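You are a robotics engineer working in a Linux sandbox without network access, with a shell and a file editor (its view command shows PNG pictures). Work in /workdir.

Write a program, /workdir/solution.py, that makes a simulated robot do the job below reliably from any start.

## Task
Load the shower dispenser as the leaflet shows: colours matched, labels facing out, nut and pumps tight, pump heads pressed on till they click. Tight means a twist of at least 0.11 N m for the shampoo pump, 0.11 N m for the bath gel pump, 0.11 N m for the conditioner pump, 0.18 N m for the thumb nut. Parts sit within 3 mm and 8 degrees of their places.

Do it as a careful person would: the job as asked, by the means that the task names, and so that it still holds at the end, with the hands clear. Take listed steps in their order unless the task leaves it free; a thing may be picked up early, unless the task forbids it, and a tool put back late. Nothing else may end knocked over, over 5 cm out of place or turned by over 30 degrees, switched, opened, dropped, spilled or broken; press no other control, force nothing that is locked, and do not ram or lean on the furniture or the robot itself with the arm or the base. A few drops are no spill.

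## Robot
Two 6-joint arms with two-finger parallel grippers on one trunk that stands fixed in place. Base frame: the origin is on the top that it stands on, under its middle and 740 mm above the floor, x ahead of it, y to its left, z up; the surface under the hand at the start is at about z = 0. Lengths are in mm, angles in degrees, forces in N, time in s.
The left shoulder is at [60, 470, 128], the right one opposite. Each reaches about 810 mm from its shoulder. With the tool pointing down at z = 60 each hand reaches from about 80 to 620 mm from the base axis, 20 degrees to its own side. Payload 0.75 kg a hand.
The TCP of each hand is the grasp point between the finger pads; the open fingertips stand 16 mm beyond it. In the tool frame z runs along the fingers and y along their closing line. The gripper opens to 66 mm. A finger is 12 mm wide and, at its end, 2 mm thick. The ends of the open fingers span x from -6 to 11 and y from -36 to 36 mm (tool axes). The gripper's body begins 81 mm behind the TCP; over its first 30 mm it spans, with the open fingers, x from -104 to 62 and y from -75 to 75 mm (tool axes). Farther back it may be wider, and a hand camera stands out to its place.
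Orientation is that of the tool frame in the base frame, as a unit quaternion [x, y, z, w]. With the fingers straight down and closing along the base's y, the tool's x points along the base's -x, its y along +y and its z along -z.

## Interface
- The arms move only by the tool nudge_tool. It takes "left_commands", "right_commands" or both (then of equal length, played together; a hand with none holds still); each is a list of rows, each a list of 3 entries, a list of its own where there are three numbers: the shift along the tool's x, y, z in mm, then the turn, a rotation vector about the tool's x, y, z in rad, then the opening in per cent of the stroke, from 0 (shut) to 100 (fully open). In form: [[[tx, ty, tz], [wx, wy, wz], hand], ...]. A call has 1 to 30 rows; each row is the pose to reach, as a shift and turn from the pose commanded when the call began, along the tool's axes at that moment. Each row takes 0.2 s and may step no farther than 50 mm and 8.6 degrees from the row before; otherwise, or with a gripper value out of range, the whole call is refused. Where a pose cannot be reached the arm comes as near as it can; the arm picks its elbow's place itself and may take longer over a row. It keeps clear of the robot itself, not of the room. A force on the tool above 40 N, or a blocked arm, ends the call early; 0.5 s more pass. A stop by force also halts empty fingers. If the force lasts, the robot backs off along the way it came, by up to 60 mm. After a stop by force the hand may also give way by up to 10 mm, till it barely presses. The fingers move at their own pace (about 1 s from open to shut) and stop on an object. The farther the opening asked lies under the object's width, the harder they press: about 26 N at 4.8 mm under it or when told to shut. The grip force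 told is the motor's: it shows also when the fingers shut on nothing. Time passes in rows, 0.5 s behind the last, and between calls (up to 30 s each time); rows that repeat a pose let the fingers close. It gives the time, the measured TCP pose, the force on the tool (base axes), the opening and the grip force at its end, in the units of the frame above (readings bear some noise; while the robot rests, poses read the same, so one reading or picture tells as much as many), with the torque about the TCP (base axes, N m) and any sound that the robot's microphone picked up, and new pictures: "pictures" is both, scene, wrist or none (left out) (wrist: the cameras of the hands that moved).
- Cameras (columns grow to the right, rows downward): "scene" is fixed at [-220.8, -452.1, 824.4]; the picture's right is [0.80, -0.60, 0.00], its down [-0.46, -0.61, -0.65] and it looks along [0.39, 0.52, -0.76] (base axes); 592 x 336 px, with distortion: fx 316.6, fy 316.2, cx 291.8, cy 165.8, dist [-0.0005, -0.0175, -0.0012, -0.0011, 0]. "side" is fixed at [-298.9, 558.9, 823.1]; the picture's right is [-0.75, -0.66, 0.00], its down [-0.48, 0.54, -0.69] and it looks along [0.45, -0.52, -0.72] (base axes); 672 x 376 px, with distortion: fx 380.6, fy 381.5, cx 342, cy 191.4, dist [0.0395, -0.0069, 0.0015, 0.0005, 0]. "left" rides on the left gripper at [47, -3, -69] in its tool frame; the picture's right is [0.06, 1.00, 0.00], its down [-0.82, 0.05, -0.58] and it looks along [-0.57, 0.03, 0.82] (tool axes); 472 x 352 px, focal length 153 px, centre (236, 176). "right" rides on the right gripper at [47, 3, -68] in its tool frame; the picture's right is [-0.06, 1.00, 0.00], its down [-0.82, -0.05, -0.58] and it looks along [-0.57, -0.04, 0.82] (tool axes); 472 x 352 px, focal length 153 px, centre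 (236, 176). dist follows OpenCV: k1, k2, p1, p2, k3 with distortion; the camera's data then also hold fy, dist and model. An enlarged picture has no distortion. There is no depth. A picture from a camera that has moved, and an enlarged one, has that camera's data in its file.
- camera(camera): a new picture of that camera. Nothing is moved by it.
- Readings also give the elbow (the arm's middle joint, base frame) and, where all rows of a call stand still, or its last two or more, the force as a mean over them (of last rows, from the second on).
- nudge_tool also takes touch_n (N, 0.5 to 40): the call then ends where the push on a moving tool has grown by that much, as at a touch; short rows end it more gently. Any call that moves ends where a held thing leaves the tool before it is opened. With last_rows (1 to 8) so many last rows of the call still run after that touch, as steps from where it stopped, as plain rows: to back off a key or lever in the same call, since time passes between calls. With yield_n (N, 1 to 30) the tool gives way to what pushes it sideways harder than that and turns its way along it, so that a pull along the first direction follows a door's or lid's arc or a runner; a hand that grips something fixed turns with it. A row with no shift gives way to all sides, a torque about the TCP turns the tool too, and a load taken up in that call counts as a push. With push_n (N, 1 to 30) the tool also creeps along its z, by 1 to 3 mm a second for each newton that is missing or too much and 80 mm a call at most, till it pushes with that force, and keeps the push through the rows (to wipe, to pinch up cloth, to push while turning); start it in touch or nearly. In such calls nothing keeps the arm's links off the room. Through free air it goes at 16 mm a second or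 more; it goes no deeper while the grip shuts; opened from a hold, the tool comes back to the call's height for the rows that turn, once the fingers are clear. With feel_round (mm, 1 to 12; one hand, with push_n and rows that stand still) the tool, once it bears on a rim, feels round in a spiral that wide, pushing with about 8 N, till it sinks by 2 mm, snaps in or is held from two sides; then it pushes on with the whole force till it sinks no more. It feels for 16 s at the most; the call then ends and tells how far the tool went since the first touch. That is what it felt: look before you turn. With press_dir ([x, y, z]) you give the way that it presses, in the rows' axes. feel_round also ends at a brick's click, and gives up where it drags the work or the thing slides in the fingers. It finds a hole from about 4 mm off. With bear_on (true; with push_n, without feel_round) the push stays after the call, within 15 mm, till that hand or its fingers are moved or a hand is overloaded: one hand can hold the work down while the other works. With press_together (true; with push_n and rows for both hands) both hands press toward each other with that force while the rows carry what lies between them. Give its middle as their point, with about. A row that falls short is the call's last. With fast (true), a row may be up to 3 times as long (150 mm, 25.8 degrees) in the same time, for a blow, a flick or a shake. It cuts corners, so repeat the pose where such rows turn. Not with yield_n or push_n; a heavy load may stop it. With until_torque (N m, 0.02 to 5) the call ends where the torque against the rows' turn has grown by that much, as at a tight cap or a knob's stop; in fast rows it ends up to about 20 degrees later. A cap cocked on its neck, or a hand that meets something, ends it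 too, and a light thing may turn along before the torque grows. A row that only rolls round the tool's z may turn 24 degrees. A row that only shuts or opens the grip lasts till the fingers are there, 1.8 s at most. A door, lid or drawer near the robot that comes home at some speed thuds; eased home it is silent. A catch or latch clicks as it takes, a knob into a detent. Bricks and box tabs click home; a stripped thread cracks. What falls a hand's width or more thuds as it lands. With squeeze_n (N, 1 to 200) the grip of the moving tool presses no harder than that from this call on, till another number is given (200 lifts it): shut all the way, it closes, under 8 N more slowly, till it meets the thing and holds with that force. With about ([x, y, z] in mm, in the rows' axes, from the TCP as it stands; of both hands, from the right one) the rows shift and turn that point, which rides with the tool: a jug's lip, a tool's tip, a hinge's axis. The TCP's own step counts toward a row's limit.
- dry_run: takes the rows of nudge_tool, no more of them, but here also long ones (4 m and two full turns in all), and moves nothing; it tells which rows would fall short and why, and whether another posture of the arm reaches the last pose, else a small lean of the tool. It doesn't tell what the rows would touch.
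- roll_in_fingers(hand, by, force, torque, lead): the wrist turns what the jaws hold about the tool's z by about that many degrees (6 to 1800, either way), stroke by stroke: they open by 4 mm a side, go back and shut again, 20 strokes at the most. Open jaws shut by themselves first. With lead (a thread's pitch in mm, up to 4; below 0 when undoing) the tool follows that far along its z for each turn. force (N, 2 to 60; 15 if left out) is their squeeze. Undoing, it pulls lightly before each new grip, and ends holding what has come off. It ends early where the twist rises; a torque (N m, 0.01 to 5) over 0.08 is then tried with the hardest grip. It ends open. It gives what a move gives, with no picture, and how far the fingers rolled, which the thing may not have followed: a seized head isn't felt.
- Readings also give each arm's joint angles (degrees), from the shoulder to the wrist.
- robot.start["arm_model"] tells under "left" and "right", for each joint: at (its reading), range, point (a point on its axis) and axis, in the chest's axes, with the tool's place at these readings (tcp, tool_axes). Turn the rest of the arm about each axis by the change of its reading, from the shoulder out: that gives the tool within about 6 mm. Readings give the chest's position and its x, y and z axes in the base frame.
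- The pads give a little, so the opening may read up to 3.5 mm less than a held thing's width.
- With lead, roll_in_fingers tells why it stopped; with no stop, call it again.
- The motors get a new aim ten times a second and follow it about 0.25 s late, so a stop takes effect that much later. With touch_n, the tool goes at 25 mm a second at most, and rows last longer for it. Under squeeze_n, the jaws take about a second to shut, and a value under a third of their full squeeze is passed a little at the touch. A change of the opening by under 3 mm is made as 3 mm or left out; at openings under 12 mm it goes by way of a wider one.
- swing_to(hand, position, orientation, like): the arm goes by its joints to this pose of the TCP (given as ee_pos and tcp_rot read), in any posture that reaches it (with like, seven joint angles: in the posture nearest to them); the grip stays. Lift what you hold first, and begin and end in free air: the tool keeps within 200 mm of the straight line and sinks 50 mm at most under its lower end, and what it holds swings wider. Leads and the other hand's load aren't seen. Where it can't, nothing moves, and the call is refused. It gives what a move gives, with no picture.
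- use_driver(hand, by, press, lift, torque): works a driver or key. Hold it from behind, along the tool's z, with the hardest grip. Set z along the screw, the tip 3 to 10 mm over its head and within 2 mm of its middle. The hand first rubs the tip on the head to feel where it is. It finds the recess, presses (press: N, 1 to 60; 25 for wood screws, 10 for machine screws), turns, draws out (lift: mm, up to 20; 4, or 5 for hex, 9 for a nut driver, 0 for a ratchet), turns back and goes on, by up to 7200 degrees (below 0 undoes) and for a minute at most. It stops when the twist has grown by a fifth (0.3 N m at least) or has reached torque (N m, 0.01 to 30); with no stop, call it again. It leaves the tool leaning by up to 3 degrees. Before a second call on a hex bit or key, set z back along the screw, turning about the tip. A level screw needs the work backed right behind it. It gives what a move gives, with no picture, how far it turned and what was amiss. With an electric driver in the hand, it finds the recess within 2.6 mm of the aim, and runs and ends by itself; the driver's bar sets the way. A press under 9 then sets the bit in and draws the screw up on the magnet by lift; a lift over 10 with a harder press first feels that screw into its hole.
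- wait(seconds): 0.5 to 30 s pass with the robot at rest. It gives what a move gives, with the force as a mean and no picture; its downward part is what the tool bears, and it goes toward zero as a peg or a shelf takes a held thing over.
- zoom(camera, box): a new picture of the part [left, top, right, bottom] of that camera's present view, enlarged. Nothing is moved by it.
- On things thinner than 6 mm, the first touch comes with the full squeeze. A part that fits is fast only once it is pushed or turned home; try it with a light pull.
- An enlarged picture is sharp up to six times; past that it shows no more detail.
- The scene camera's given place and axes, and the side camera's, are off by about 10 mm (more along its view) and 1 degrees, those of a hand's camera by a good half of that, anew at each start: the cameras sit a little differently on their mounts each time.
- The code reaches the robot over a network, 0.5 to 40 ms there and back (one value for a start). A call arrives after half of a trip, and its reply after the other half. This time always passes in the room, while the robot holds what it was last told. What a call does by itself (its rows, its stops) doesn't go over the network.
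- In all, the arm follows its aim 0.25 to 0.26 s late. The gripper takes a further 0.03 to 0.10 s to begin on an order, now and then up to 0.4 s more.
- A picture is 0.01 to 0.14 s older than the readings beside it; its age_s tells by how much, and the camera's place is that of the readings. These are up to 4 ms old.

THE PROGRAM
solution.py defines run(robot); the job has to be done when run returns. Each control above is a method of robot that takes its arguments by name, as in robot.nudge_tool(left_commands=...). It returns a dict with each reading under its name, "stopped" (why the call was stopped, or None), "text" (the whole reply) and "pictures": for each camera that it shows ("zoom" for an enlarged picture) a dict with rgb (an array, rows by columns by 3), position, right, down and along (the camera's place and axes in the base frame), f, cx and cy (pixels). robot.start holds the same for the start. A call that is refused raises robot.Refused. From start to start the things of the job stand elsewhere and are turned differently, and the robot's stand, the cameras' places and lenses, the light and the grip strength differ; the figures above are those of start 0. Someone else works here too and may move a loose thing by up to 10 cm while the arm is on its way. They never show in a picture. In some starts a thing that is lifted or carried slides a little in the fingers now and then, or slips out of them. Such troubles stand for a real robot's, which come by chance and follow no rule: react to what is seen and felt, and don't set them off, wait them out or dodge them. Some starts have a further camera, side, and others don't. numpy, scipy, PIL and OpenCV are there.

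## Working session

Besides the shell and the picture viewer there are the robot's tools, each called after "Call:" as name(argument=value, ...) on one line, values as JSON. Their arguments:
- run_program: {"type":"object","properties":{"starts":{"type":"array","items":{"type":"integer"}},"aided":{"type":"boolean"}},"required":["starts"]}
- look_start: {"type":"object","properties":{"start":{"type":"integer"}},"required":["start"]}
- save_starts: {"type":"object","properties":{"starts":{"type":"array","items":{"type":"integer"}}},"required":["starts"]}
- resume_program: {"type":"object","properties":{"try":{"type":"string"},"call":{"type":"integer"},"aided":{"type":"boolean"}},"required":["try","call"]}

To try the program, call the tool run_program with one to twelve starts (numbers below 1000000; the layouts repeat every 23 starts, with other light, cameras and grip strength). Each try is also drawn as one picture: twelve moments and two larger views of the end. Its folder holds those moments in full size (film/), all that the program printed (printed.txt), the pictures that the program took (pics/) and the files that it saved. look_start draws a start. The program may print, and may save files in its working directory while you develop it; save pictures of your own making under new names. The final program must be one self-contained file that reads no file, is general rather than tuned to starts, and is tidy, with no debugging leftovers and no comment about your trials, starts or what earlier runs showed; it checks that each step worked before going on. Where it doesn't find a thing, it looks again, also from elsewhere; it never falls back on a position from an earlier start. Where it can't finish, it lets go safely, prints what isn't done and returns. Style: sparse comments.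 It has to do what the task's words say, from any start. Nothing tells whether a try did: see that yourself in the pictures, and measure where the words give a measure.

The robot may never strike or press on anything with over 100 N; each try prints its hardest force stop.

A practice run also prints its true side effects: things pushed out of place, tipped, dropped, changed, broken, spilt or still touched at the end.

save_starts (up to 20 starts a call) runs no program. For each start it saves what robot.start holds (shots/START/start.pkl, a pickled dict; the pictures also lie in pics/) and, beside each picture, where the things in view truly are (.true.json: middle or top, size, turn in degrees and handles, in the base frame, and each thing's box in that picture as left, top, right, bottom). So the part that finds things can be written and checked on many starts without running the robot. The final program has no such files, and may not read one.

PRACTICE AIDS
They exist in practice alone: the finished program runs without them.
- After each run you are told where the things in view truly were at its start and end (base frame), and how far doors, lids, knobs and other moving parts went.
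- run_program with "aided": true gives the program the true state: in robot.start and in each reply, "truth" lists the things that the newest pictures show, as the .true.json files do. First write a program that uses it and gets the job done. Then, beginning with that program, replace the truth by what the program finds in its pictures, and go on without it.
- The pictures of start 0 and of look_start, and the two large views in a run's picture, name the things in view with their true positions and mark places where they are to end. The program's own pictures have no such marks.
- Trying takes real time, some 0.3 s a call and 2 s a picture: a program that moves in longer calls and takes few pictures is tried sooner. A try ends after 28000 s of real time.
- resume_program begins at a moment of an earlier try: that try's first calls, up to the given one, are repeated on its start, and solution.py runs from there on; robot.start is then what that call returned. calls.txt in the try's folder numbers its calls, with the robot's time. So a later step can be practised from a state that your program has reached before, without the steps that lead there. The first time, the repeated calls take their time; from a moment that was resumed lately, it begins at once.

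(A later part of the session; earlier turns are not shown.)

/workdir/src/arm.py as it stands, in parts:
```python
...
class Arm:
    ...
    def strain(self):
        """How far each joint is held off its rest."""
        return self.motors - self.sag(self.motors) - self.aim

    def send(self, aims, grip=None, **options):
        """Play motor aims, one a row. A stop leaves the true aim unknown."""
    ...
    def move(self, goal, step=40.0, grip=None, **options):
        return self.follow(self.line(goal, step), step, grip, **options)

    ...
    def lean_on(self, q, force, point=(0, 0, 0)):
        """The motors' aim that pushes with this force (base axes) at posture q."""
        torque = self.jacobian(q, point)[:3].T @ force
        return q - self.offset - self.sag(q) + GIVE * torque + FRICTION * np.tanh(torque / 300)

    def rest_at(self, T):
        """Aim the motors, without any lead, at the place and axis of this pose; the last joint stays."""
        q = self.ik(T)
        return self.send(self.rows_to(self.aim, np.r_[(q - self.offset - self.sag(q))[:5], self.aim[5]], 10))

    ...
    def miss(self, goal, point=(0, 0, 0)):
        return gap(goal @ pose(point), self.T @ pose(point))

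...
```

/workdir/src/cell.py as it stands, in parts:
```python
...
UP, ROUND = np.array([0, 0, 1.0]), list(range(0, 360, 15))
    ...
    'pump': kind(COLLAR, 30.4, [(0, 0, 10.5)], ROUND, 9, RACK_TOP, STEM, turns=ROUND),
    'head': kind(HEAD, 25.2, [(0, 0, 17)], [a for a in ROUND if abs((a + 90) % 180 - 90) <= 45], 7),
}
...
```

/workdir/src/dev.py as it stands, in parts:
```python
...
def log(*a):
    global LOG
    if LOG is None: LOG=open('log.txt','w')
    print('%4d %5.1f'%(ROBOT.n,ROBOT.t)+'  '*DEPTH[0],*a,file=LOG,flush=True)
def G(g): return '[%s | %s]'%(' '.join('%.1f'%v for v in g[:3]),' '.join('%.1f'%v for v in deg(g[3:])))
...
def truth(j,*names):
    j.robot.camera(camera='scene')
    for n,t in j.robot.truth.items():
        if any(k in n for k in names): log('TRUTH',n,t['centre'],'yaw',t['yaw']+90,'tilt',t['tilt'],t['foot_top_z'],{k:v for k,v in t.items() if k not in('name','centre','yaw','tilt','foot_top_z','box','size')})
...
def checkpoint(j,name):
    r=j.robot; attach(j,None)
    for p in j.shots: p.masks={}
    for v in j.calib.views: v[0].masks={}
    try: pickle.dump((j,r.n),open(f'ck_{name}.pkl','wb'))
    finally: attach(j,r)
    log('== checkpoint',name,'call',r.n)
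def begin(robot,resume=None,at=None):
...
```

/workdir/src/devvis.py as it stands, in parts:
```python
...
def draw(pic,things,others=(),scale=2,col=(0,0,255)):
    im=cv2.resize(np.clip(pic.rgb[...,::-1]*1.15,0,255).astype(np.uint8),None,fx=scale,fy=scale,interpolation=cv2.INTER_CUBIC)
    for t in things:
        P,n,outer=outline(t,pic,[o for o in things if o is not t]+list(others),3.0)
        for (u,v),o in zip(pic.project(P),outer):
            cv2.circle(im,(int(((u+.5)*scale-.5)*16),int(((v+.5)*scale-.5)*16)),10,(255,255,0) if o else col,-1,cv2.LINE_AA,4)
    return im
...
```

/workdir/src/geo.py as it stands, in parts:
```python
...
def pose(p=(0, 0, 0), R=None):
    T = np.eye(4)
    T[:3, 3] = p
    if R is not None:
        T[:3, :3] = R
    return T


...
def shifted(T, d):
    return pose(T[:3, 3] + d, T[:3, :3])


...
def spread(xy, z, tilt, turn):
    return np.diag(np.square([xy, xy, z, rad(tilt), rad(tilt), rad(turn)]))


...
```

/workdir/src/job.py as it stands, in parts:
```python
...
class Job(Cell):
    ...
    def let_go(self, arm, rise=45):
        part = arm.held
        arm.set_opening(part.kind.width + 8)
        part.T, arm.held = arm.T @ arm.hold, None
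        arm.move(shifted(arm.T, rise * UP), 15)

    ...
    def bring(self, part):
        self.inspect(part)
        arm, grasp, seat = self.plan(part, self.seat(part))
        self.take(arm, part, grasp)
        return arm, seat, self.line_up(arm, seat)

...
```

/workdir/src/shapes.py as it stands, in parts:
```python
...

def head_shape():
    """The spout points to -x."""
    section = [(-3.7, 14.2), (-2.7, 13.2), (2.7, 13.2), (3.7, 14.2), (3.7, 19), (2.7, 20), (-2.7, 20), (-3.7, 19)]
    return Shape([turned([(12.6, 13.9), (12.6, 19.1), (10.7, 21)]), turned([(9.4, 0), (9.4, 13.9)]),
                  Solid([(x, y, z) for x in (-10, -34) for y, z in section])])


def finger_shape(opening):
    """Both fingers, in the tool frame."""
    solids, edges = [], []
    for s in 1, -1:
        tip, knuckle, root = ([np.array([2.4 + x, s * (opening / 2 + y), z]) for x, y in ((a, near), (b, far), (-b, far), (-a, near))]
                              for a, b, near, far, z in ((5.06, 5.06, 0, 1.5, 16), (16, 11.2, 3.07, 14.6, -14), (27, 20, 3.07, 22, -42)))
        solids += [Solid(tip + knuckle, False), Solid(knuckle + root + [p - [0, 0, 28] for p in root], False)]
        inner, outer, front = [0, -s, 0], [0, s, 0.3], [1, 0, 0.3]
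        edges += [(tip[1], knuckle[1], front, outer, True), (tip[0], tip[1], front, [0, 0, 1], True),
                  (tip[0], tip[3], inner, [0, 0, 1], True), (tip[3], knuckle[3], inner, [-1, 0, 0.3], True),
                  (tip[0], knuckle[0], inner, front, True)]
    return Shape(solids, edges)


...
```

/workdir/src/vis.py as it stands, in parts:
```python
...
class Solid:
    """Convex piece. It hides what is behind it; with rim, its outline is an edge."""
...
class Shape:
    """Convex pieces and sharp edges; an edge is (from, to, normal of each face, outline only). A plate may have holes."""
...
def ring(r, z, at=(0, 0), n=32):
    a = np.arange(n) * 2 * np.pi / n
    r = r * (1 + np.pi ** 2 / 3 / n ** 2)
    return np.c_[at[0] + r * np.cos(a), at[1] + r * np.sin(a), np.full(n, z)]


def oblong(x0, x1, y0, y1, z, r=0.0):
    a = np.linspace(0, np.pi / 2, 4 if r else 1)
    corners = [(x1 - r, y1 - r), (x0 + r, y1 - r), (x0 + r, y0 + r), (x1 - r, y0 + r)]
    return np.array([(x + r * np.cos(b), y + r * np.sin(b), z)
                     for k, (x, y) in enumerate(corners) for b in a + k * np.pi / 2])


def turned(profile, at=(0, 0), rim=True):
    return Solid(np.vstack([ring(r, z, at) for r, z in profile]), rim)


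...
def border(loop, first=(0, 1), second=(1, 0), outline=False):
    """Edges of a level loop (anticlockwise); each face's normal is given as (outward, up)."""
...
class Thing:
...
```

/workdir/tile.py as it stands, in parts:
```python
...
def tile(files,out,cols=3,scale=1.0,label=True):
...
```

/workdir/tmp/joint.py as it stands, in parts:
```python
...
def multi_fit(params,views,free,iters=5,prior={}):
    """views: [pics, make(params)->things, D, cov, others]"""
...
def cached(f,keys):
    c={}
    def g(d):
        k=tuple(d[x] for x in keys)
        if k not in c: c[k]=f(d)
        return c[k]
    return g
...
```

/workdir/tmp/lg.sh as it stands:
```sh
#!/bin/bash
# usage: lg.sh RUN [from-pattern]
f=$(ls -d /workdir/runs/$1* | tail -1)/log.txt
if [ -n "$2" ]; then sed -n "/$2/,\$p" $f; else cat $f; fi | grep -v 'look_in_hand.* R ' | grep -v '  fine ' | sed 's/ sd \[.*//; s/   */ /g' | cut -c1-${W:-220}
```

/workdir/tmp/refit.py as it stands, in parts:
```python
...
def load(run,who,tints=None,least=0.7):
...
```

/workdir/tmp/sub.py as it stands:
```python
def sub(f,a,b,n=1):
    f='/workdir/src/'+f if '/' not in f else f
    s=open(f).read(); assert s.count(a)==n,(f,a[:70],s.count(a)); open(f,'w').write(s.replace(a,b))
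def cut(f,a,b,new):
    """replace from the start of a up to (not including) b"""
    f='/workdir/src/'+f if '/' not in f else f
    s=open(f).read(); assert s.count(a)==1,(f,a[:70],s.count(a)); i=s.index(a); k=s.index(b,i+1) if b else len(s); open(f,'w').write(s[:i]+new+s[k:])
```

View /workdir/tmp/a.png

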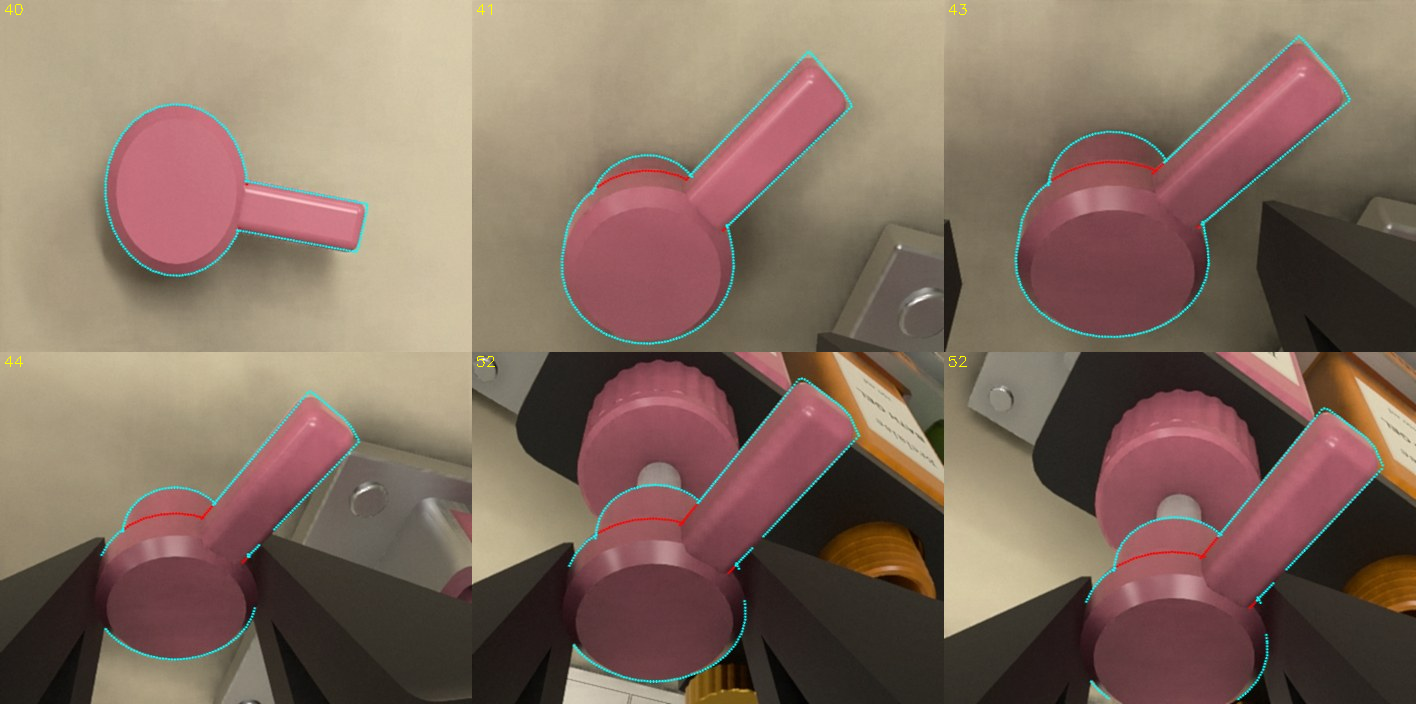

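View /workdir/runs/020_start4/film.png

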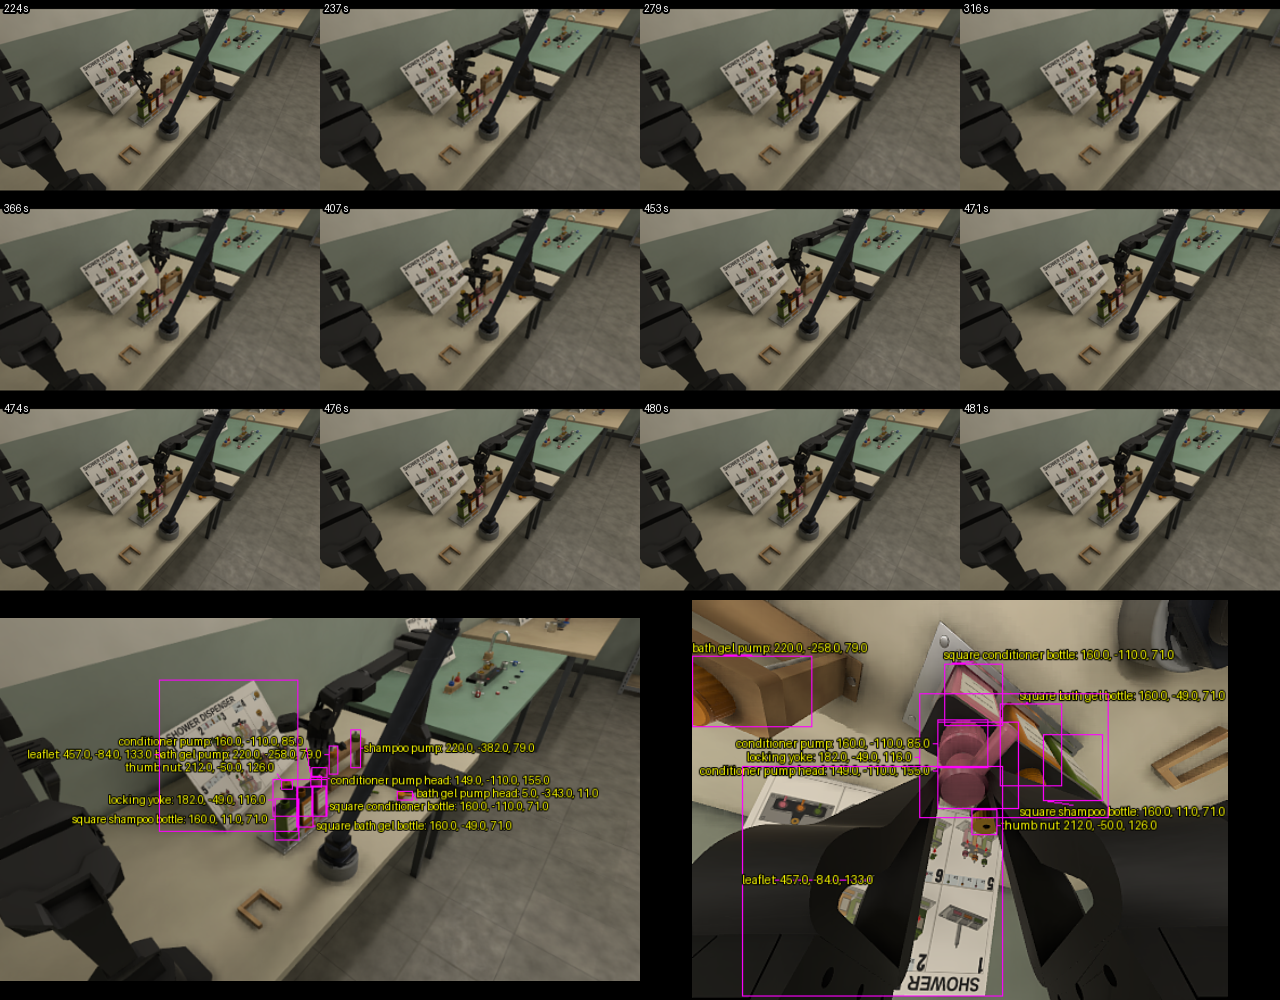

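```bash
cd /workdir && cat runs/020_start4/printed.txt | tail -30; tail -5 runs/020_start4/calls.txt | cut -c1-250; ls pics exp | head -50; nproc; free -g
```

```text
real 247 in calls 240
559 478.2 s camera
560 479.5 s nudge_tool
561 479.5 s camera
562 481.0 s nudge_tool
563 481.1 s camera
exp:
e2.py
e3.py
e4.py
e5.py
e6.py

pics:
2
               total        used        free      shared  buff/cache   available
Mem:               3           0           3           0           0           3
Swap:              0           0           0
```

```bash
cd /workdir && cat > tmp/head2.py <<'E'
import sys; sys.path[:0]=['src','.','tmp']
from joint import *
def head(d):
    w,a,b,c,L=d['w'],d['a'],d['b'],1.1,d['L']
    sec=lambda i:[(-w+i,a+c+i*.5),(-w+c+i*.5,a+i),(w-c-i*.5,a+i),(w-i,a+c+i*.5),(w-i,b-c-i*.5),(w-c-i*.5,b-i),(-w+c+i*.5,b-i),(-w+i,b-c-i*.5)]
    return Shape([turned([(d['r']-.5,d['z0']),(d['r'],d['z0']+.5),(d['r'],d['z1']),(d['rt'],21)]),turned([(d['hub'],0),(d['hub'],d['z0'])]),
       Solid([(x,y,z) for x,i in((-10,0),(1.2-L,0),(-L,1.2)) for y,z in sec(i)])],border(ring(d['rt'],21),(0,1),(.7,.7)))
d=dict(w=3.7,a=13.2,b=20,L=34,r=12.6,z0=13.9,z1=19.1,rt=10.7,hub=9.4)
m=cached(head,list(d)); mk=lambda d:[Thing(m(d),pose(),'pink')]; V=[]
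for n,r,pics,th,oth in load('020_start4',('look','look_in_hand'),('pink',),0.3):
    if not r and n>38: V.append([pics,mk,th[0].T,spread(2,2,1,2),oth])
print(len(V)); d=multi_fit(d,V,[k for k in d if k not in('r',)],6)
tile([draw(p,[t.at(v[2]@t.T) for t in v[1](d)],v[4],1) for v in V for p in v[0]][:9],'tmp/a.png',3)
E
python tmp/head2.py
```

```text
8
0 {'w': 3.9, 'a': 12.89, 'b': 19.86, 'L': 34.3, 'z0': 12.9, 'z1': 18.89, 'rt': 10.63, 'hub': 9.53}
1 {'w': 3.88, 'a': 12.93, 'b': 19.85, 'L': 34.23, 'z0': 12.18, 'z1': 18.8, 'rt': 10.62, 'hub': 9.51}
2 {'w': 3.88, 'a': 12.92, 'b': 19.84, 'L': 34.18, 'z0': 12.34, 'z1': 18.74, 'rt': 10.6, 'hub': 9.49}
3 {'w': 3.87, 'a': 12.91, 'b': 19.85, 'L': 34.18, 'z0': 12.32, 'z1': 18.72, 'rt': 10.61, 'hub': 9.5}
4 {'w': 3.88, 'a': 12.97, 'b': 19.91, 'L': 34.17, 'z0': 12.39, 'z1': 18.88, 'rt': 10.58, 'hub': 9.48}
5 {'w': 3.89, 'a': 12.97, 'b': 19.9, 'L': 34.22, 'z0': 12.34, 'z1': 18.95, 'rt': 10.6, 'hub': 9.48}
sd {'w': 0.02, 'a': 0.07, 'b': 0.05, 'L': 0.03, 'z0': 0.05, 'z1': 0.03, 'rt': 0.01, 'hub': 0.03}
```

View /workdir/tmp/a.png

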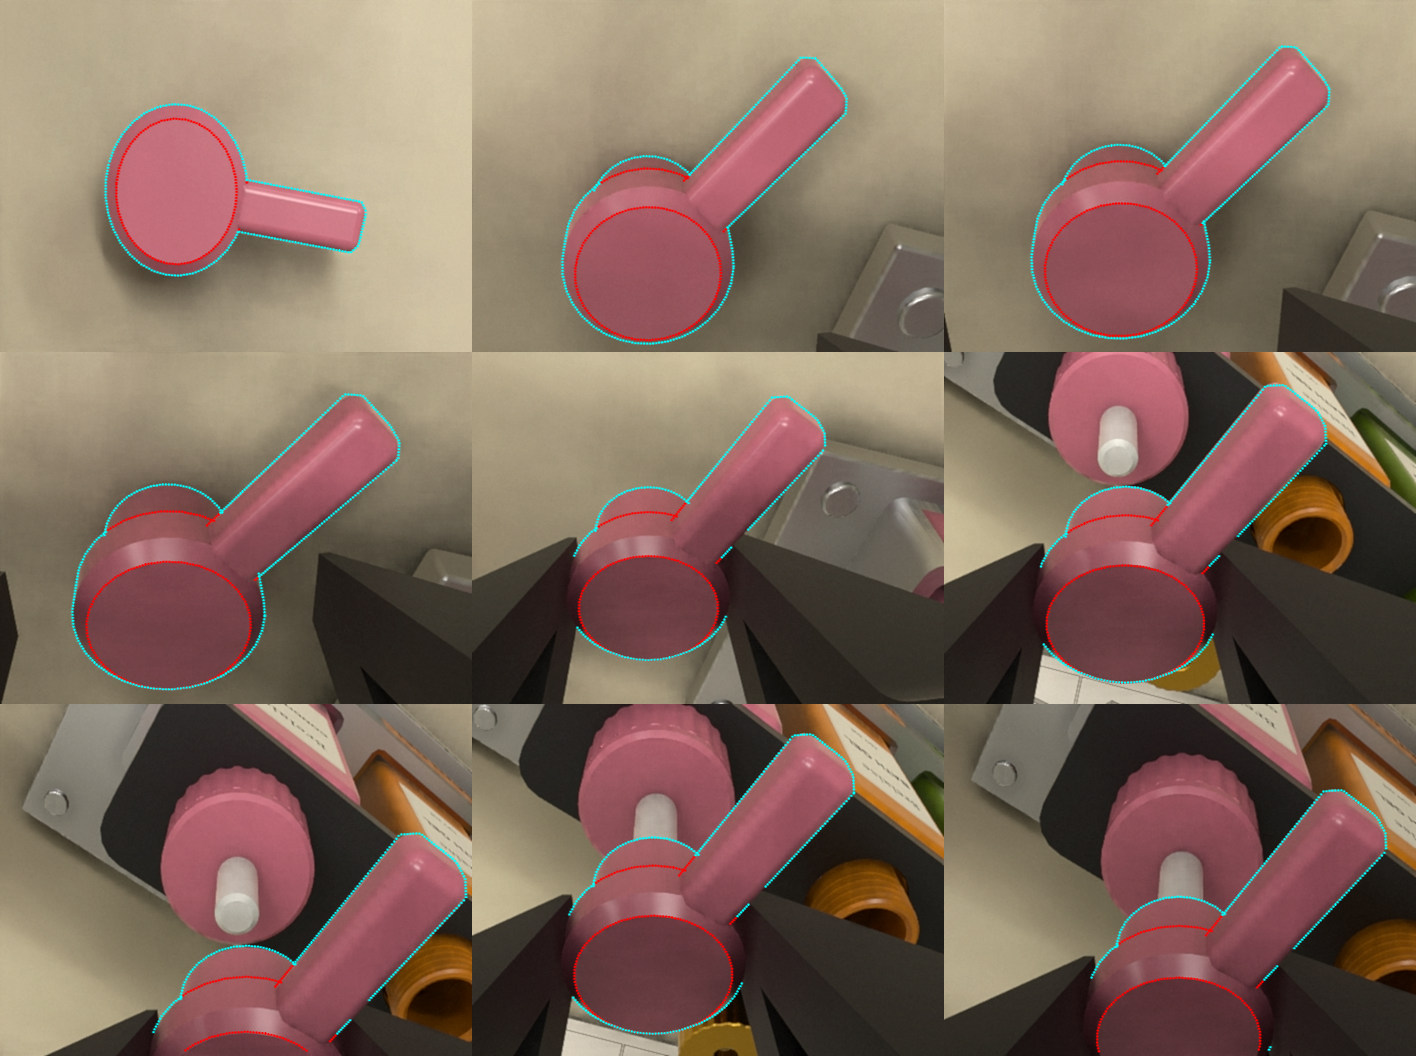

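```bash
cd /workdir && python - <<'E'
import sys; sys.path.insert(0,'tmp')
from sub import *
cut('shapes.py','def head_shape','def finger_shape','''def head_shape():
    """The spout points to -x."""
    spout = [(x, y, z) for x, i in ((-10, 0), (-33, 0), (-34.2, 1)) for y, z, _ in oblong(i - 3.9, 3.9 - i, 13 + i, 19.9 - i, 0, 1.5 - i)]
    return Shape([turned([(12.1, 12.4), (12.6, 12.9), (12.6, 19), (10.6, 21)]), turned([(9.5, 0), (9.5, 12.4)]), Solid(spout)],
                 border(ring(10.6, 21), (0, 1), (0.7, 0.7)))


''')
sub('cell.py',"[a for a in ROUND if abs((a + 90) % 180 - 90) <= 45], 7)","[a for a in ROUND if abs((a + 90) % 180 - 90) <= 30], 7)")
E
cat > solution.py <<'E'
import sys; sys.path.insert(0,'/workdir/src')
import dev
from dev import *
dev.SAVE=2; dev.FINELOG=False
def tell(j,arm,home,*a):
    log(*a,G(arm.miss(home)),deg(arm.strain()),arm.reply[arm.name+'_ft_force'],[k for k in arm.reply if not k.startswith(('left','right','time','chest','text','pictures','stopped','truth'))],[l for l in arm.reply['text'].split('\n') if not l.startswith(('left','right','time','chest'))]); truth(j,'conditioner pump head')
def run(robot):
    t0=time.time(); j=begin(robot,'/workdir/runs/020_start4/ck_pump_pink.pkl',512)
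    try:
        pump=j.parts['pump','pink']; pump.fitted=j.seat(pump); j.parts['nut','brass'].fitted=j.seat(j.parts['nut','brass'])
        head=j.parts['head','pink']
        arm,seat,home=j.bring(head); truth(j,'conditioner pump'); checkpoint(j,'head_lined')
        for rise in 11,7,3:
            arm.move(shifted(home,rise*UP),2); tell(j,arm,home,rise)
        checkpoint(j,'head_on')
        q=arm.ik(shifted(home,2*UP))
        for f in 3,6,10,14,18,22,26,30:
            arm.send([arm.lean_on(q,-f*UP,arm.hold[:3,3])]*2); tell(j,arm,home,f,'N')
        arm.rest_at(arm.T); tell(j,arm,home,'rest')
        j.let_go(arm); tell(j,arm,home,'free')
    except Exception: log(traceback.format_exc()); print(traceback.format_exc()[-600:])
    pickle.dump(j.robot.calls,open('calls.pkl','wb'))
    print('real',round(time.time()-t0),'in calls',round(j.robot.spent))
E
```

```text
(no output)
```

Call:
resume_program(try="runs/020_start4", call=512, aided=true)

```text
start 4: the program ran to its end; ended at 482 s after 55 calls; force stops 0; side effects: none; picture: runs/021_start4/film.png
truly, at the start (base frame, mm): square shampoo bottle middle [302.0, 197.0, 63.0], turned -95.0 degrees; square bath gel bottle middle [179.0, 120.0, 63.0], turned -82.0 degrees; square conditioner bottle middle [215.0, 323.0, 63.0], turned -94.0 degrees; locking yoke middle [63.0, 221.0, 17.0], turned -64.0 degrees; thumb nut middle [60.0, -104.0, 8.0], turned -63.0 degrees; shampoo pump middle [220.0, -382.0, 79.0], turned -90.0 degrees; bath gel pump middle [220.0, -258.0, 79.0], turned -90.0 degrees; conditioner pump middle [220.0, -320.0, 79.0], turned -90.0 degrees; shampoo pump head middle [91.0, -293.0, 11.0], turned -69.0 degrees; bath gel pump head middle [5.0, -343.0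, 11.0], turned -61.0 degrees; conditioner pump head middle [125.0, -193.0, 11.0], turned -118.0 degrees; leaflet middle [457.0, -84.0, 133.0], turned -75.0 degrees
truly, at the end (base frame, mm): square shampoo bottle middle [160.0, 11.0, 71.0], turned -90.0 degrees; square bath gel bottle middle [160.0, -49.0, 71.0], turned -89.0 degrees; square conditioner bottle middle [160.0, -110.0, 71.0], turned -88.0 degrees; locking yoke middle [182.0, -49.0, 116.0], turned -90.0 degrees; thumb nut middle [212.0, -50.0, 126.0], turned 162.0 degrees; shampoo pump middle [220.0, -382.0, 79.0], turned -90.0 degrees; bath gel pump middle [220.0, -258.0, 79.0], turned -90.0 degrees; conditioner pump middle [160.0, -110.0, 85.0], turned -132.0 degrees; shampoo pump head middle [91.0, -293.0, 11.0], turned -69.0 degrees; bath gel pump head middle [5.0, -343.0, 11.0], turned -61.0 degrees; conditioner pump head middle [150.0, -110.0, 152.0], turned -89.0 degrees; leaflet middle [457.0, -84.0, 133.0], turned -75.0 degrees
real 43 in calls 41
```

```bash
cd /workdir && W=250 tmp/lg.sh 021_start4
```

```text
 512 0.0 > bring conditioner head
 512 0.0 > inspect conditioner head
 513 453.9 < go right T([ 146.1 -157. 144.6] y-105 l180) q[ 75. -4. 111. 0. 74. 0.]
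 514 453.9 fit#1 look pink R 0.88 n289 [-0.3 0.3 -2.5 | -0.2 -0.0 0.0]
 515 453.9 fit#2 look pink 0.87 n289 [0.1 0.1 -0.1 | -0.1 -0.0 -0.0]
 515 453.9 > plan conditioner head T([ 0. -59.3 139.7] y0 l0)
 515 453.9 < plan (right, T([-1. 0.6 24.3] y-30 l170), T([ 0. -59.3 139.7] y0 l0))
 515 453.9 > take right conditioner head T([-1. 0.6 24.3] y-30 l170)
 516 456.2 < go right T([ 132. -198.7 63.1] y-58 l170) q[ 70. -8. 134. 10. 49. -58.]
 517 456.2 fit#3 look pink 0.89 n367 [0.0 0.9 0.6 | 0.0 -0.3 -0.1]
 518 457.0 < settle True [-0.4 0.8 1.1 | 0.2 -0.1 -0.1]
 519 457.0 fit#4 look pink 0.94 n376 [0.5 0.2 0.0 | -0.0 -0.1 -0.1]
 520 458.0 < settle True [-0.4 0.7 0.6 | 0.3 -0.1 0.2]
 521 458.0 fit#5 look pink 0.93 n393 [-0.0 0.1 0.5 | 0.1 0.0 -0.1]
 524 460.3 < settle True [0.3 -0.0 -0.5 | 0.2 0.1 0.1]
 525 461.4 < set_opening 0.0 -> 23.4 24N
 526 462.5 > line_up right T([ 0. -59.3 139.7] y0 l0)
 527 462.5 fit#6 look_in_hand pink 0.86 n258 [0.1 0.0 0.1 | -0.1 -0.2 -0.5]
 528 464.6 < go right T([ 156.1 -109.8 209.1] y-30 l170) q[ 70. 2. 93. 10. 84. -80.]
 531 464.6 fit#8 look_in_hand pink 0.81 n460 [0.0 0.0 0.2 | 0.1 -0.1 -0.0]
 531 464.6 fit#10 home None 0.72 n1323 [-0.3 1.2 0.9 | -0.2 -0.4 -0.2]
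 531 464.6 < home miss [-0.8 0.4 -38.9 | -0.1 -0.4 0.3] hold T([ 6.1 -0.2 24.5] y-31 l170) op 23.4
 532 465.8 < settle True [0.3 -1.1 2.3 | -0.1 -0.2 0.0]
 535 465.8 fit#11 look_in_hand pink 0.78 n474 [0.1 -0.0 0.0 | 0.1 0.0 0.0]
 535 465.8 fit#13 home None 0.70 n1149 [-0.1 -0.2 -0.3 | -0.1 -0.0 -0.0]
 535 465.8 < home miss [0.2 -1.2 -22.0 | -0.2 -0.3 -0.0] hold T([ 6.1 -0.2 24.5] y-31 l170) op 23.4
 536 466.9 < settle True [-0.4 -0.0 0.7 | -0.1 -0.0 0.0]
 539 466.9 fit#14 look_in_hand pink 0.76 n509 [-0.0 0.0 -0.0 | 0.0 -0.0 -0.1]
 539 466.9 fit#16 home None 0.69 n1103 [0.1 0.5 -0.1 | -0.1 0.0 0.0]
 539 466.9 < home miss [-0.2 0.5 -16.4 | -0.2 -0.0 0.2] hold T([ 6.1 -0.2 24.5] y-30 l170) op 23.4
 540 466.9 TRUTH conditioner pump [160.0, -110.0, 85.0] yaw -42.0 tilt 0 [16.0, 154.0] {}
 540 466.9 TRUTH conditioner pump head [149.0, -109.0, 167.0] yaw 0.0 tilt 0 [156.0, 177.0] {}
 540 466.9 == checkpoint head_lined call 540
 541 468.5 11 [-0.5 0.4 -11.1 | 0.1 0.0 0.1] [-0.16 -0.68 -0.54 0.03 0.29 0.27] [0.9, 1.0, 8.1] [] []
 542 468.5 TRUTH conditioner pump head [150.0, -109.0, 161.0] yaw 0.0 tilt 0 [151.0, 172.0] {}
 543 469.6 7 [-0.5 0.2 -8.5 | 0.0 -0.0 -0.1] [-0.2 -0.73 -0.75 -0.14 0.49 0.02] [0.9, -0.1, 8.8] [] []
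 544 469.6 TRUTH conditioner pump head [150.0, -109.0, 159.0] yaw 0.0 tilt 0 [148.0, 169.0] {}
 545 470.8 3 [-0.6 0.4 -6.5 | -0.0 -0.1 0.1] [-0.27 -0.87 -0.95 -0.07 0.79 0.06] [0.4, -0.4, 13.7] [] []
 546 470.8 TRUTH conditioner pump head [150.0, -109.0, 157.0] yaw 0.0 tilt 0 [146.0, 167.0] {}
 546 470.8 == checkpoint head_on call 546
 547 471.7 ! nudge_tool None ['heard: snap']
 547 471.7 3 N [-0.6 0.3 -2.0 | 0.5 -0.2 0.0] [-0.14 -0.69 -1.1 0.11 0.59 -0. ] [0.5, -1.0, 11.3] ['heard'] ['heard: snap']
 548 471.7 TRUTH conditioner pump head [150.0, -109.0, 152.0] yaw 0.0 tilt 1 [142.0, 163.0] {}
 549 472.7 6 N [-0.6 0.4 -1.7 | 0.4 -0.2 0.0] [-0.15 -1.01 -1.24 0.19 0.47 -0.07] [1.0, 1.8, 16.8] [] []
 550 472.7 TRUTH conditioner pump head [150.0, -109.0, 152.0] yaw 0.0 tilt 1 [141.0, 163.0] {}
 551 473.6 10 N [-0.6 0.4 -1.5 | 0.4 -0.2 0.1] [-0.15 -1.41 -1.48 0.28 0.34 0.02] [2.3, 4.4, 22.4] [] []
 552 473.6 TRUTH conditioner pump head [150.0, -109.0, 152.0] yaw 0.0 tilt 1 [141.0, 163.0] {}
 553 474.6 14 N [-0.6 0.5 -1.5 | 0.2 -0.1 0.2] [-0.15 -1.9 -1.64 0.36 0.13 0.02] [0.3, -0.1, 24.6] [] []
 554 474.6 TRUTH conditioner pump head [150.0, -109.0, 152.0] yaw 0.0 tilt 1 [141.0, 163.0] {}
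 555 475.5 18 N [-0.8 0.5 -1.5 | 0.2 -0.2 0.2] [-0.23 -2.28 -1.94 0.55 0.09 -0.08] [-1.1, -2.8, 27.7] [] []
 556 475.5 TRUTH conditioner pump head [150.0, -109.0, 152.0] yaw 0.0 tilt 1 [141.0, 162.0] {}
 557 476.4 22 N [-0.7 0.5 -1.0 | 0.1 -0.2 0.2] [-0.21 -2.64 -2.18 0.62 -0.03 -0.08] [2.1, 1.5, 31.7] [] []
 558 476.4 TRUTH conditioner pump head [150.0, -110.0, 152.0] yaw 0.0 tilt 1 [141.0, 162.0] {}
 559 477.4 26 N [-0.7 0.5 -0.4 | 0.1 -0.2 0.2] [-0.22 -2.99 -2.4 0.69 -0.15 -0.05] [3.5, 4.5, 35.9] [] []
 560 477.4 TRUTH conditioner pump head [149.0, -110.0, 152.0] yaw 0.0 tilt 1 [141.0, 162.0] {}
 561 478.3 30 N [-0.7 0.7 1.4 | 0.1 -0.2 0.2] [-0.24 -3.35 -2.4 0.78 -0.54 -0.18] [1.2, 3.0, 35.5] [] []
 562 478.3 TRUTH conditioner pump head [149.0, -110.0, 152.0] yaw 1.0 tilt 1 [141.0, 162.0] {}
 563 479.7 rest [-0.6 0.6 1.3 | 0.1 -0.2 0.1] [ 0.05 -0.03 -0.02 -0.08 0. -0.16] [0.8, -0.6, -1.0] [] []
 564 479.7 TRUTH conditioner pump head [150.0, -110.0, 152.0] yaw 1.0 tilt 0 [141.0, 163.0] {}
 564 479.7 > let_go right
 565 480.6 < set_opening 33.2 -> 33.6 0N
 566 481.7 free [-0.4 1.9 -44.6 | 0.2 -0.1 0.3] [ 0.07 0.44 0.61 0.04 0. -0.3 ] [0.6, 1.3, -5.3] [] []
 567 481.7 TRUTH conditioner pump head [150.0, -110.0, 152.0] yaw 1.0 tilt 0 [141.0, 163.0] {}
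```

```bash
cd /workdir && W=200 tmp/lg.sh 020_start4 | grep -v set_opening | head -75
```

```text
 318 225.1 > screw right nut T([211.5 -49.3 126.1] y0 l0)
 325 236.6 note 299.04 299.04 tq 0.09 s [ 0.09 0.36 0.54 0.05 -0.68 -0.71] at [210.7 -48.9 140.7] ([212.0, -50.0, 131.0], [123.0, 138.0], 0.0, 0)
 332 249.5 note 299.4 598.45 tq 0.03 s [ 0.05 0.15 0.43 -0.02 -0.26 -0.26] at [210.9 -50.1 142. ] ([212.0, -50.0, 130.0], [122.0, 138.0], 60.0, 0)
 339 261.1 note 299.5 897.95 tq 0.1 s [-0.01 -0.01 0.39 -0.04 -0.1 -0.47] at [211.3 -50.7 142.6] ([212.0, -50.0, 129.0], [122.0, 137.0], 120.0, 0)
 346 273.8 note 299.01 1196.96 tq 0.07 s [ 0.02 -0.18 0.41 0.08 -0.34 -0.34] at [210.9 -49.8 143. ] ([212.0, -50.0, 128.0], [121.0, 136.0], 181.0, 0)
 353 285.7 note 299.29 1496.25 tq 0.03 s [ 0.04 -0.34 0.22 0.08 -0.24 -0.58] at [210.9 -49.3 144.4] ([212.0, -50.0, 128.0], [120.0, 135.0], 241.0, 0)
 360 298.4 note 299.3 1795.55 tq 0.0 s [-0.02 -0.34 0.12 0.06 0.1 -0.66] at [211.2 -50.2 144.1] ([212.0, -50.0, 127.0], [119.0, 134.0], -58.0, 0)
 367 311.2 note 299.39 2094.94 tq 0.02 s [ 0.04 -0.29 0.06 -0. 0.11 -0.2 ] at [211. -49.9 143.2] ([212.0, -50.0, 126.0], [118.0, 133.0], 1.0, 0)
 373 320.1 ! nudge_tool stopped in row 6 (right hand): the torque grew by the amount asked; the commanded pose is now the measured one ['stopped in row 6 (right hand): the torque grew by the amount as
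 373 320.1 note 94.84 2189.78 tq -0.23 s [0. 0. 0. 0. 0. 0.] at [212.5 -52.6 143.2] ([212.0, -50.0, 126.0], [118.0, 133.0], 263.0, 0)
 380 326.8 ! nudge_tool stopped in row 3 (right hand): the torque grew by the amount asked; the commanded pose is now the measured one ['stopped in row 3 (right hand): the torque grew by the amount as
 380 326.8 note 7.3 2189.78 tq -0.04 s [0. 0. 0. 0. 0. 0.] at [216.7 -47.8 143.4] ([212.0, -50.0, 126.0], [118.0, 133.0], 260.0, 0)
 387 333.7 ! nudge_tool stopped in row 3 (right hand): the torque grew by the amount asked; the commanded pose is now the measured one ['stopped in row 3 (right hand): the torque grew by the amount as
 387 333.7 note 11.7 2189.78 tq -0.34 s [0. 0. 0. 0. 0. 0.] at [217.2 -48.2 143.4] ([212.0, -50.0, 126.0], [118.0, 133.0], 260.0, 0)
 399 344.4 note [0.13 0.16 0.2 0.38 0.35 0.41 0.47] 25.5 tq 0.47 s [-0.02 -0.34 0.14 -0.1 0.23 -2.99] at [211.5 -50.9 143.3] ([212.0, -50.0, 126.0], [118.0, 133.0], 252.0, 0)
 402 346.6 TRUTH thumb nut [212.0, -50.0, 126.0] yaw 252.0 tilt 0 [118.0, 133.0] {}
 402 346.6 > check right nut T([ 52. 0. 118.5] y0 l0) ..
 404 346.6 fit#1 check None 0.82 n865 [0.6 0.7 1.5 | -0.2 -0.5 -0.2]
 404 346.6 fit#2 check brass 0.76 n348 [-0.1 -1.2 1.8 | 0.1 -0.1 0.0]
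 404 346.6 < check [-0.1 -1.2 1.8 | 0.1 -0.1 -0.0]
 404 346.6 > review right
 405 348.2 < go right T([180.5 -8.1 216.3] y-104 l180) q[75. 25. 57. 0. 98. -0.]
 407 348.2 fit#3 review None 0.84 n1293 [0.8 1.2 0.9 | -0.3 -0.4 -0.1]
 407 348.2 fit#4 review green 1.00 n119 [0.1 0.3 0.0 | 0.0 0.0 -0.1]
 407 348.2 fit#5 review orange 1.00 n225 [-0.1 -0.1 0.0 | 0.0 -0.0 -0.1]
 407 348.2 fit#6 review pink 0.00 n0 [0.0 0.0 0.0 | 0.0 0.0 0.0]
 407 348.2 fit#7 review black 0.99 n411 [0.1 -0.2 0.0 | 0.0 -0.0 -0.2]
 407 348.2 fit#8 review brass 0.85 n300 [0.4 0.5 0.1 | -0.0 -0.0 -0.3]
 407 348.2 fit#9 review None 0.91 n1303 [-0.0 0.0 0.3 | -0.1 -0.0 -0.0]
 407 348.2 fit#10 review green 1.00 n120 [0.0 -0.1 0.0 | 0.0 0.0 -0.1]
 407 348.2 fit#11 review orange 1.00 n226 [0.0 -0.0 0.0 | -0.0 0.0 -0.0]
 407 348.2 fit#12 review pink 0.00 n0 [0.0 0.0 0.0 | 0.0 0.0 0.0]
 407 348.2 fit#13 review black 1.00 n406 [0.0 0.0 -0.0 | 0.0 0.0 0.0]
 407 348.2 fit#14 review brass 0.87 n301 [-0.1 0.0 0.1 | -0.0 -0.0 -0.2]
 407 348.2 == checkpoint nut call 407
 407 348.2 > bring conditioner pump
 407 348.2 > inspect conditioner pump
 408 351.4 < go right T([ 249.5 -290.5 273.1] y-136 l180) q[ 43. -18. 99. -0. 98. -0.]
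 409 351.4 fit#15 look pink R 0.88 n318 [-0.8 0.2 3.0 | 0.0 -0.2 -1.2]
 410 351.4 fit#16 look pink 0.88 n320 [0.1 0.1 0.2 | -0.0 -0.0 -0.1]
 410 351.4 > plan conditioner pump T([ 0. -59.3 119.7] y0 l0)
 410 351.4 < plan (right, T([ 0.6 2.3 19.5] y-105 l180), T([ 0. -59.3 119.7] y0 l0))
 410 351.4 > take right conditioner pump T([ 0.6 2.3 19.5] y-105 l180)
 411 353.6 < go right T([ 216.7 -318.5 179.6] y-132 l180) q[ 45. -27. 124. 0. 82. -3.]
 412 353.6 fit#17 look pink 0.73 n407 [-0.5 -1.2 -3.1 | 0.1 -0.2 0.1]
 413 354.6 < settle True [1.1 0.7 1.3 | 0.4 -0.2 -0.1]
 414 354.6 fit#18 look pink 0.78 n440 [0.4 -0.3 -0.4 | 0.0 -0.1 0.1]
 416 356.4 < settle True [1.4 0.5 1.7 | -0.0 -0.1 0.1]
 417 356.4 fit#19 look pink 0.88 n430 [-0.1 0.1 -0.6 | 0.0 0.1 -0.1]
 420 358.6 < settle True [0.0 0.1 0.2 | -0.3 0.4 0.1]
 422 361.9 > line_up right T([ 0. -59.3 119.7] y0 l0)
 423 361.9 fit#20 look_in_hand pink 0.85 n385 [1.1 1.1 -0.5 | -0.1 0.2 0.0]
 424 364.4 < go right T([ 157.6 -109.9 275.3] y-105 l179) q[ 75. 3. 77. -0. 100. 1.]
 427 364.4 fit#22 look_in_hand pink 0.82 n559 [0.0 -0.0 -0.0 | 0.2 -0.1 0.1]
 427 364.4 fit#24 home None 0.86 n1310 [-0.1 0.6 -0.1 | -0.3 -0.3 -0.1]
 427 364.4 < home miss [3.0 2.3 -139.8 | -0.7 -0.2 -0.2] hold T([ 0.9 -0.1 19.3] y-105 l180) op 29.7
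 429 366.4 < settle True [0.0 0.4 1.9 | 0.6 -0.1 -0.1]
 432 366.4 fit#25 look_in_hand pink 0.82 n570 [-0.0 -0.0 0.0 | 0.0 -0.0 0.1]
 432 366.4 fit#27 home None 0.87 n1149 [0.0 -0.1 0.7 | 0.1 0.0 -0.0]
 432 366.4 < home miss [0.1 0.3 -121.7 | 0.6 -0.0 -0.2] hold T([ 0.9 -0.1 19.3] y-105 l180) op 29.7
 433 368.6 < settle True [-0.1 0.8 0.8 | 0.0 -0.1 0.0]
 436 368.6 fit#28 look_in_hand pink 0.69 n676 [-0.0 -0.1 0.2 | 0.1 -0.0 -0.0]
 436 368.6 fit#30 home None 0.82 n875 [0.3 0.3 -0.2 | -0.2 -0.0 0.0]
 436 368.6 < home miss [0.3 1.1 -53.9 | -0.2 -0.1 0.1] hold T([ 0.9 -0.1 19.1] y-105 l180) op 29.7
 437 370.1 < settle True [0.7 -0.2 1.8 | 0.3 -0.1 0.3]
 440 370.1 fit#31 look_in_hand pink 0.64 n757 [-0.0 -0.0 -0.0 | -0.1 0.1 -0.0]
 440 370.1 fit#33 home None 0.85 n726 [0.2 0.7 0.1 | -0.2 0.0 -0.2]
 440 370.1 < home miss [0.9 0.4 -24.4 | 0.1 -0.2 0.2] hold T([ 1. -0.1 19.1] y-105 l180) op 29.7
 441 371.3 < settle True [0.4 -0.4 0.6 | 0.1 -0.0 0.0]
 444 371.3 fit#34 look_in_hand pink 0.66 n786 [-0.0 0.1 -0.1 | -0.1 0.1 -0.1]
 444 371.3 fit#36 home None 0.84 n693 [0.1 0.1 0.1 | -0.0 0.0 -0.1]
 444 371.3 < home miss [0.5 -0.4 -16.5 | 0.2 -0.1 0.1] hold T([ 1. -0. 19.1] y-105 l179) op 29.7
 445 372.6 [-0.3 0.7 -11.1 | 0.2 0.1 0.1]
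 446 373.4 [-0.3 0.8 -11.0 | -0.1 0.1 0.0]
 447 374.3 > screw right conditioner pump T([ 158.5 -110. 131.3] y0 l0)
```

```bash
cd /workdir && W=170 tmp/lg.sh 020_start4 'screw right conditioner' | grep -v set_opening | grep -v ' ! ' | head -22; for r in 016 017 018 019; do echo $r; W=170 tmp/lg.sh ${r}_start4 'screw right conditioner' | grep note | head -12; done
```

```text
 447 374.3 > screw right conditioner pump T([ 158.5 -110. 131.3] y0 l0)
 454 384.3 note 299.51 299.51 tq 0.06 s [-0.01 -0.05 0.09 -0.05 -0.15 -0.41] at [ 158.6 -109.9 147.6] ([160.0, -110.0, 92.0], [23.0, 161.0], 89.0, 0)
 461 395.3 note 299.59 599.1 tq 0.0 s [ 0.04 -0.03 -0.03 -0.26 0.02 -0.08] at [ 159. -110. 145.6] ([160.0, -110.0, 90.0], [21.0, 159.0], 150.0, 0)
 468 408.0 note 299.23 898.33 tq 0.04 s [-0.01 -0.18 0.03 -0.13 0.01 -0.45] at [ 158.9 -110.3 143.8] ([160.0, -110.0, 87.0], [18.0, 156.0], 211.0, 0)
 474 417.5 note 117.11 1015.44 tq 0.04 s [0. 0. 0. 0. 0. 0.] at [ 158.4 -109.7 142.7] ([160.0, -110.0, 86.0], [17.0, 155.0], 118.0, 0)
 481 427.1 note 154.63 1170.07 tq -0.13 s [0. 0. 0. 0. 0. 0.] at [ 158.9 -110.7 141.5] ([160.0, -109.0, 85.0], [16.0, 154.0], -34.0, 0)
 488 434.3 note 7.39 1170.07 tq -0.23 s [0. 0. 0. 0. 0. 0.] at [ 159.9 -110.1 141.3] ([160.0, -109.0, 85.0], [16.0, 154.0], -39.0, 0)
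 495 439.9 note 8.3 1170.07 tq -0.26 s [0. 0. 0. 0. 0. 0.] at [ 160. -109.9 141.5] ([160.0, -110.0, 85.0], [16.0, 154.0], -40.0, 0)
 507 450.4 note [0.32 0.24 0.25 0.22 0.33 0.4 0.46] 29.7 tq 0.46 s [-0. -0.24 0.11 -0.24 -0.16 -2.8 ] at [ 159.2 -110.3 141.7] ([160.0, -110.0, 85.0], [16.0, 154.0], -42.
 510 452.6 TRUTH conditioner pump [160.0, -110.0, 85.0] yaw -42.0 tilt 0 [16.0, 154.0] {}
 510 452.6 TRUTH conditioner pump head [125.0, -193.0, 11.0] yaw -28.0 tilt 0 [0.0, 21.0] {}
 510 452.6 > check right conditioner pump T([ 0. -59.3 119.7] y0 l0) ..
 512 452.6 fit#37 check None 0.77 n1243 [0.5 0.9 0.5 | -0.5 -0.2 -0.2]
 512 452.6 fit#38 check pink 0.81 n392 [-0.5 -2.1 3.4 | 0.5 -0.0 -0.0]
 512 452.6 < check [-0.5 -2.1 3.4 | 0.5 -0.0 -0.0]
 512 452.6 == checkpoint pump_pink call 512
 512 452.6 > bring conditioner head
 512 452.6 > inspect conditioner head
 513 454.2 < go right T([ 146.1 -157. 144.6] y-105 l180) q[ 75. -4. 111. 0. 74. 0.]
 514 454.2 fit#39 look pink R 0.87 n187 [-0.2 0.0 -2.5 | -0.2 0.1 0.2]
 515 454.2 fit#40 look pink 0.91 n185 [0.1 0.3 0.0 | -0.5 0.2 -0.1]
 515 454.2 > plan conditioner head T([ -0.5 -61.6 143.1] y0 l0)
016
017
018
019
```

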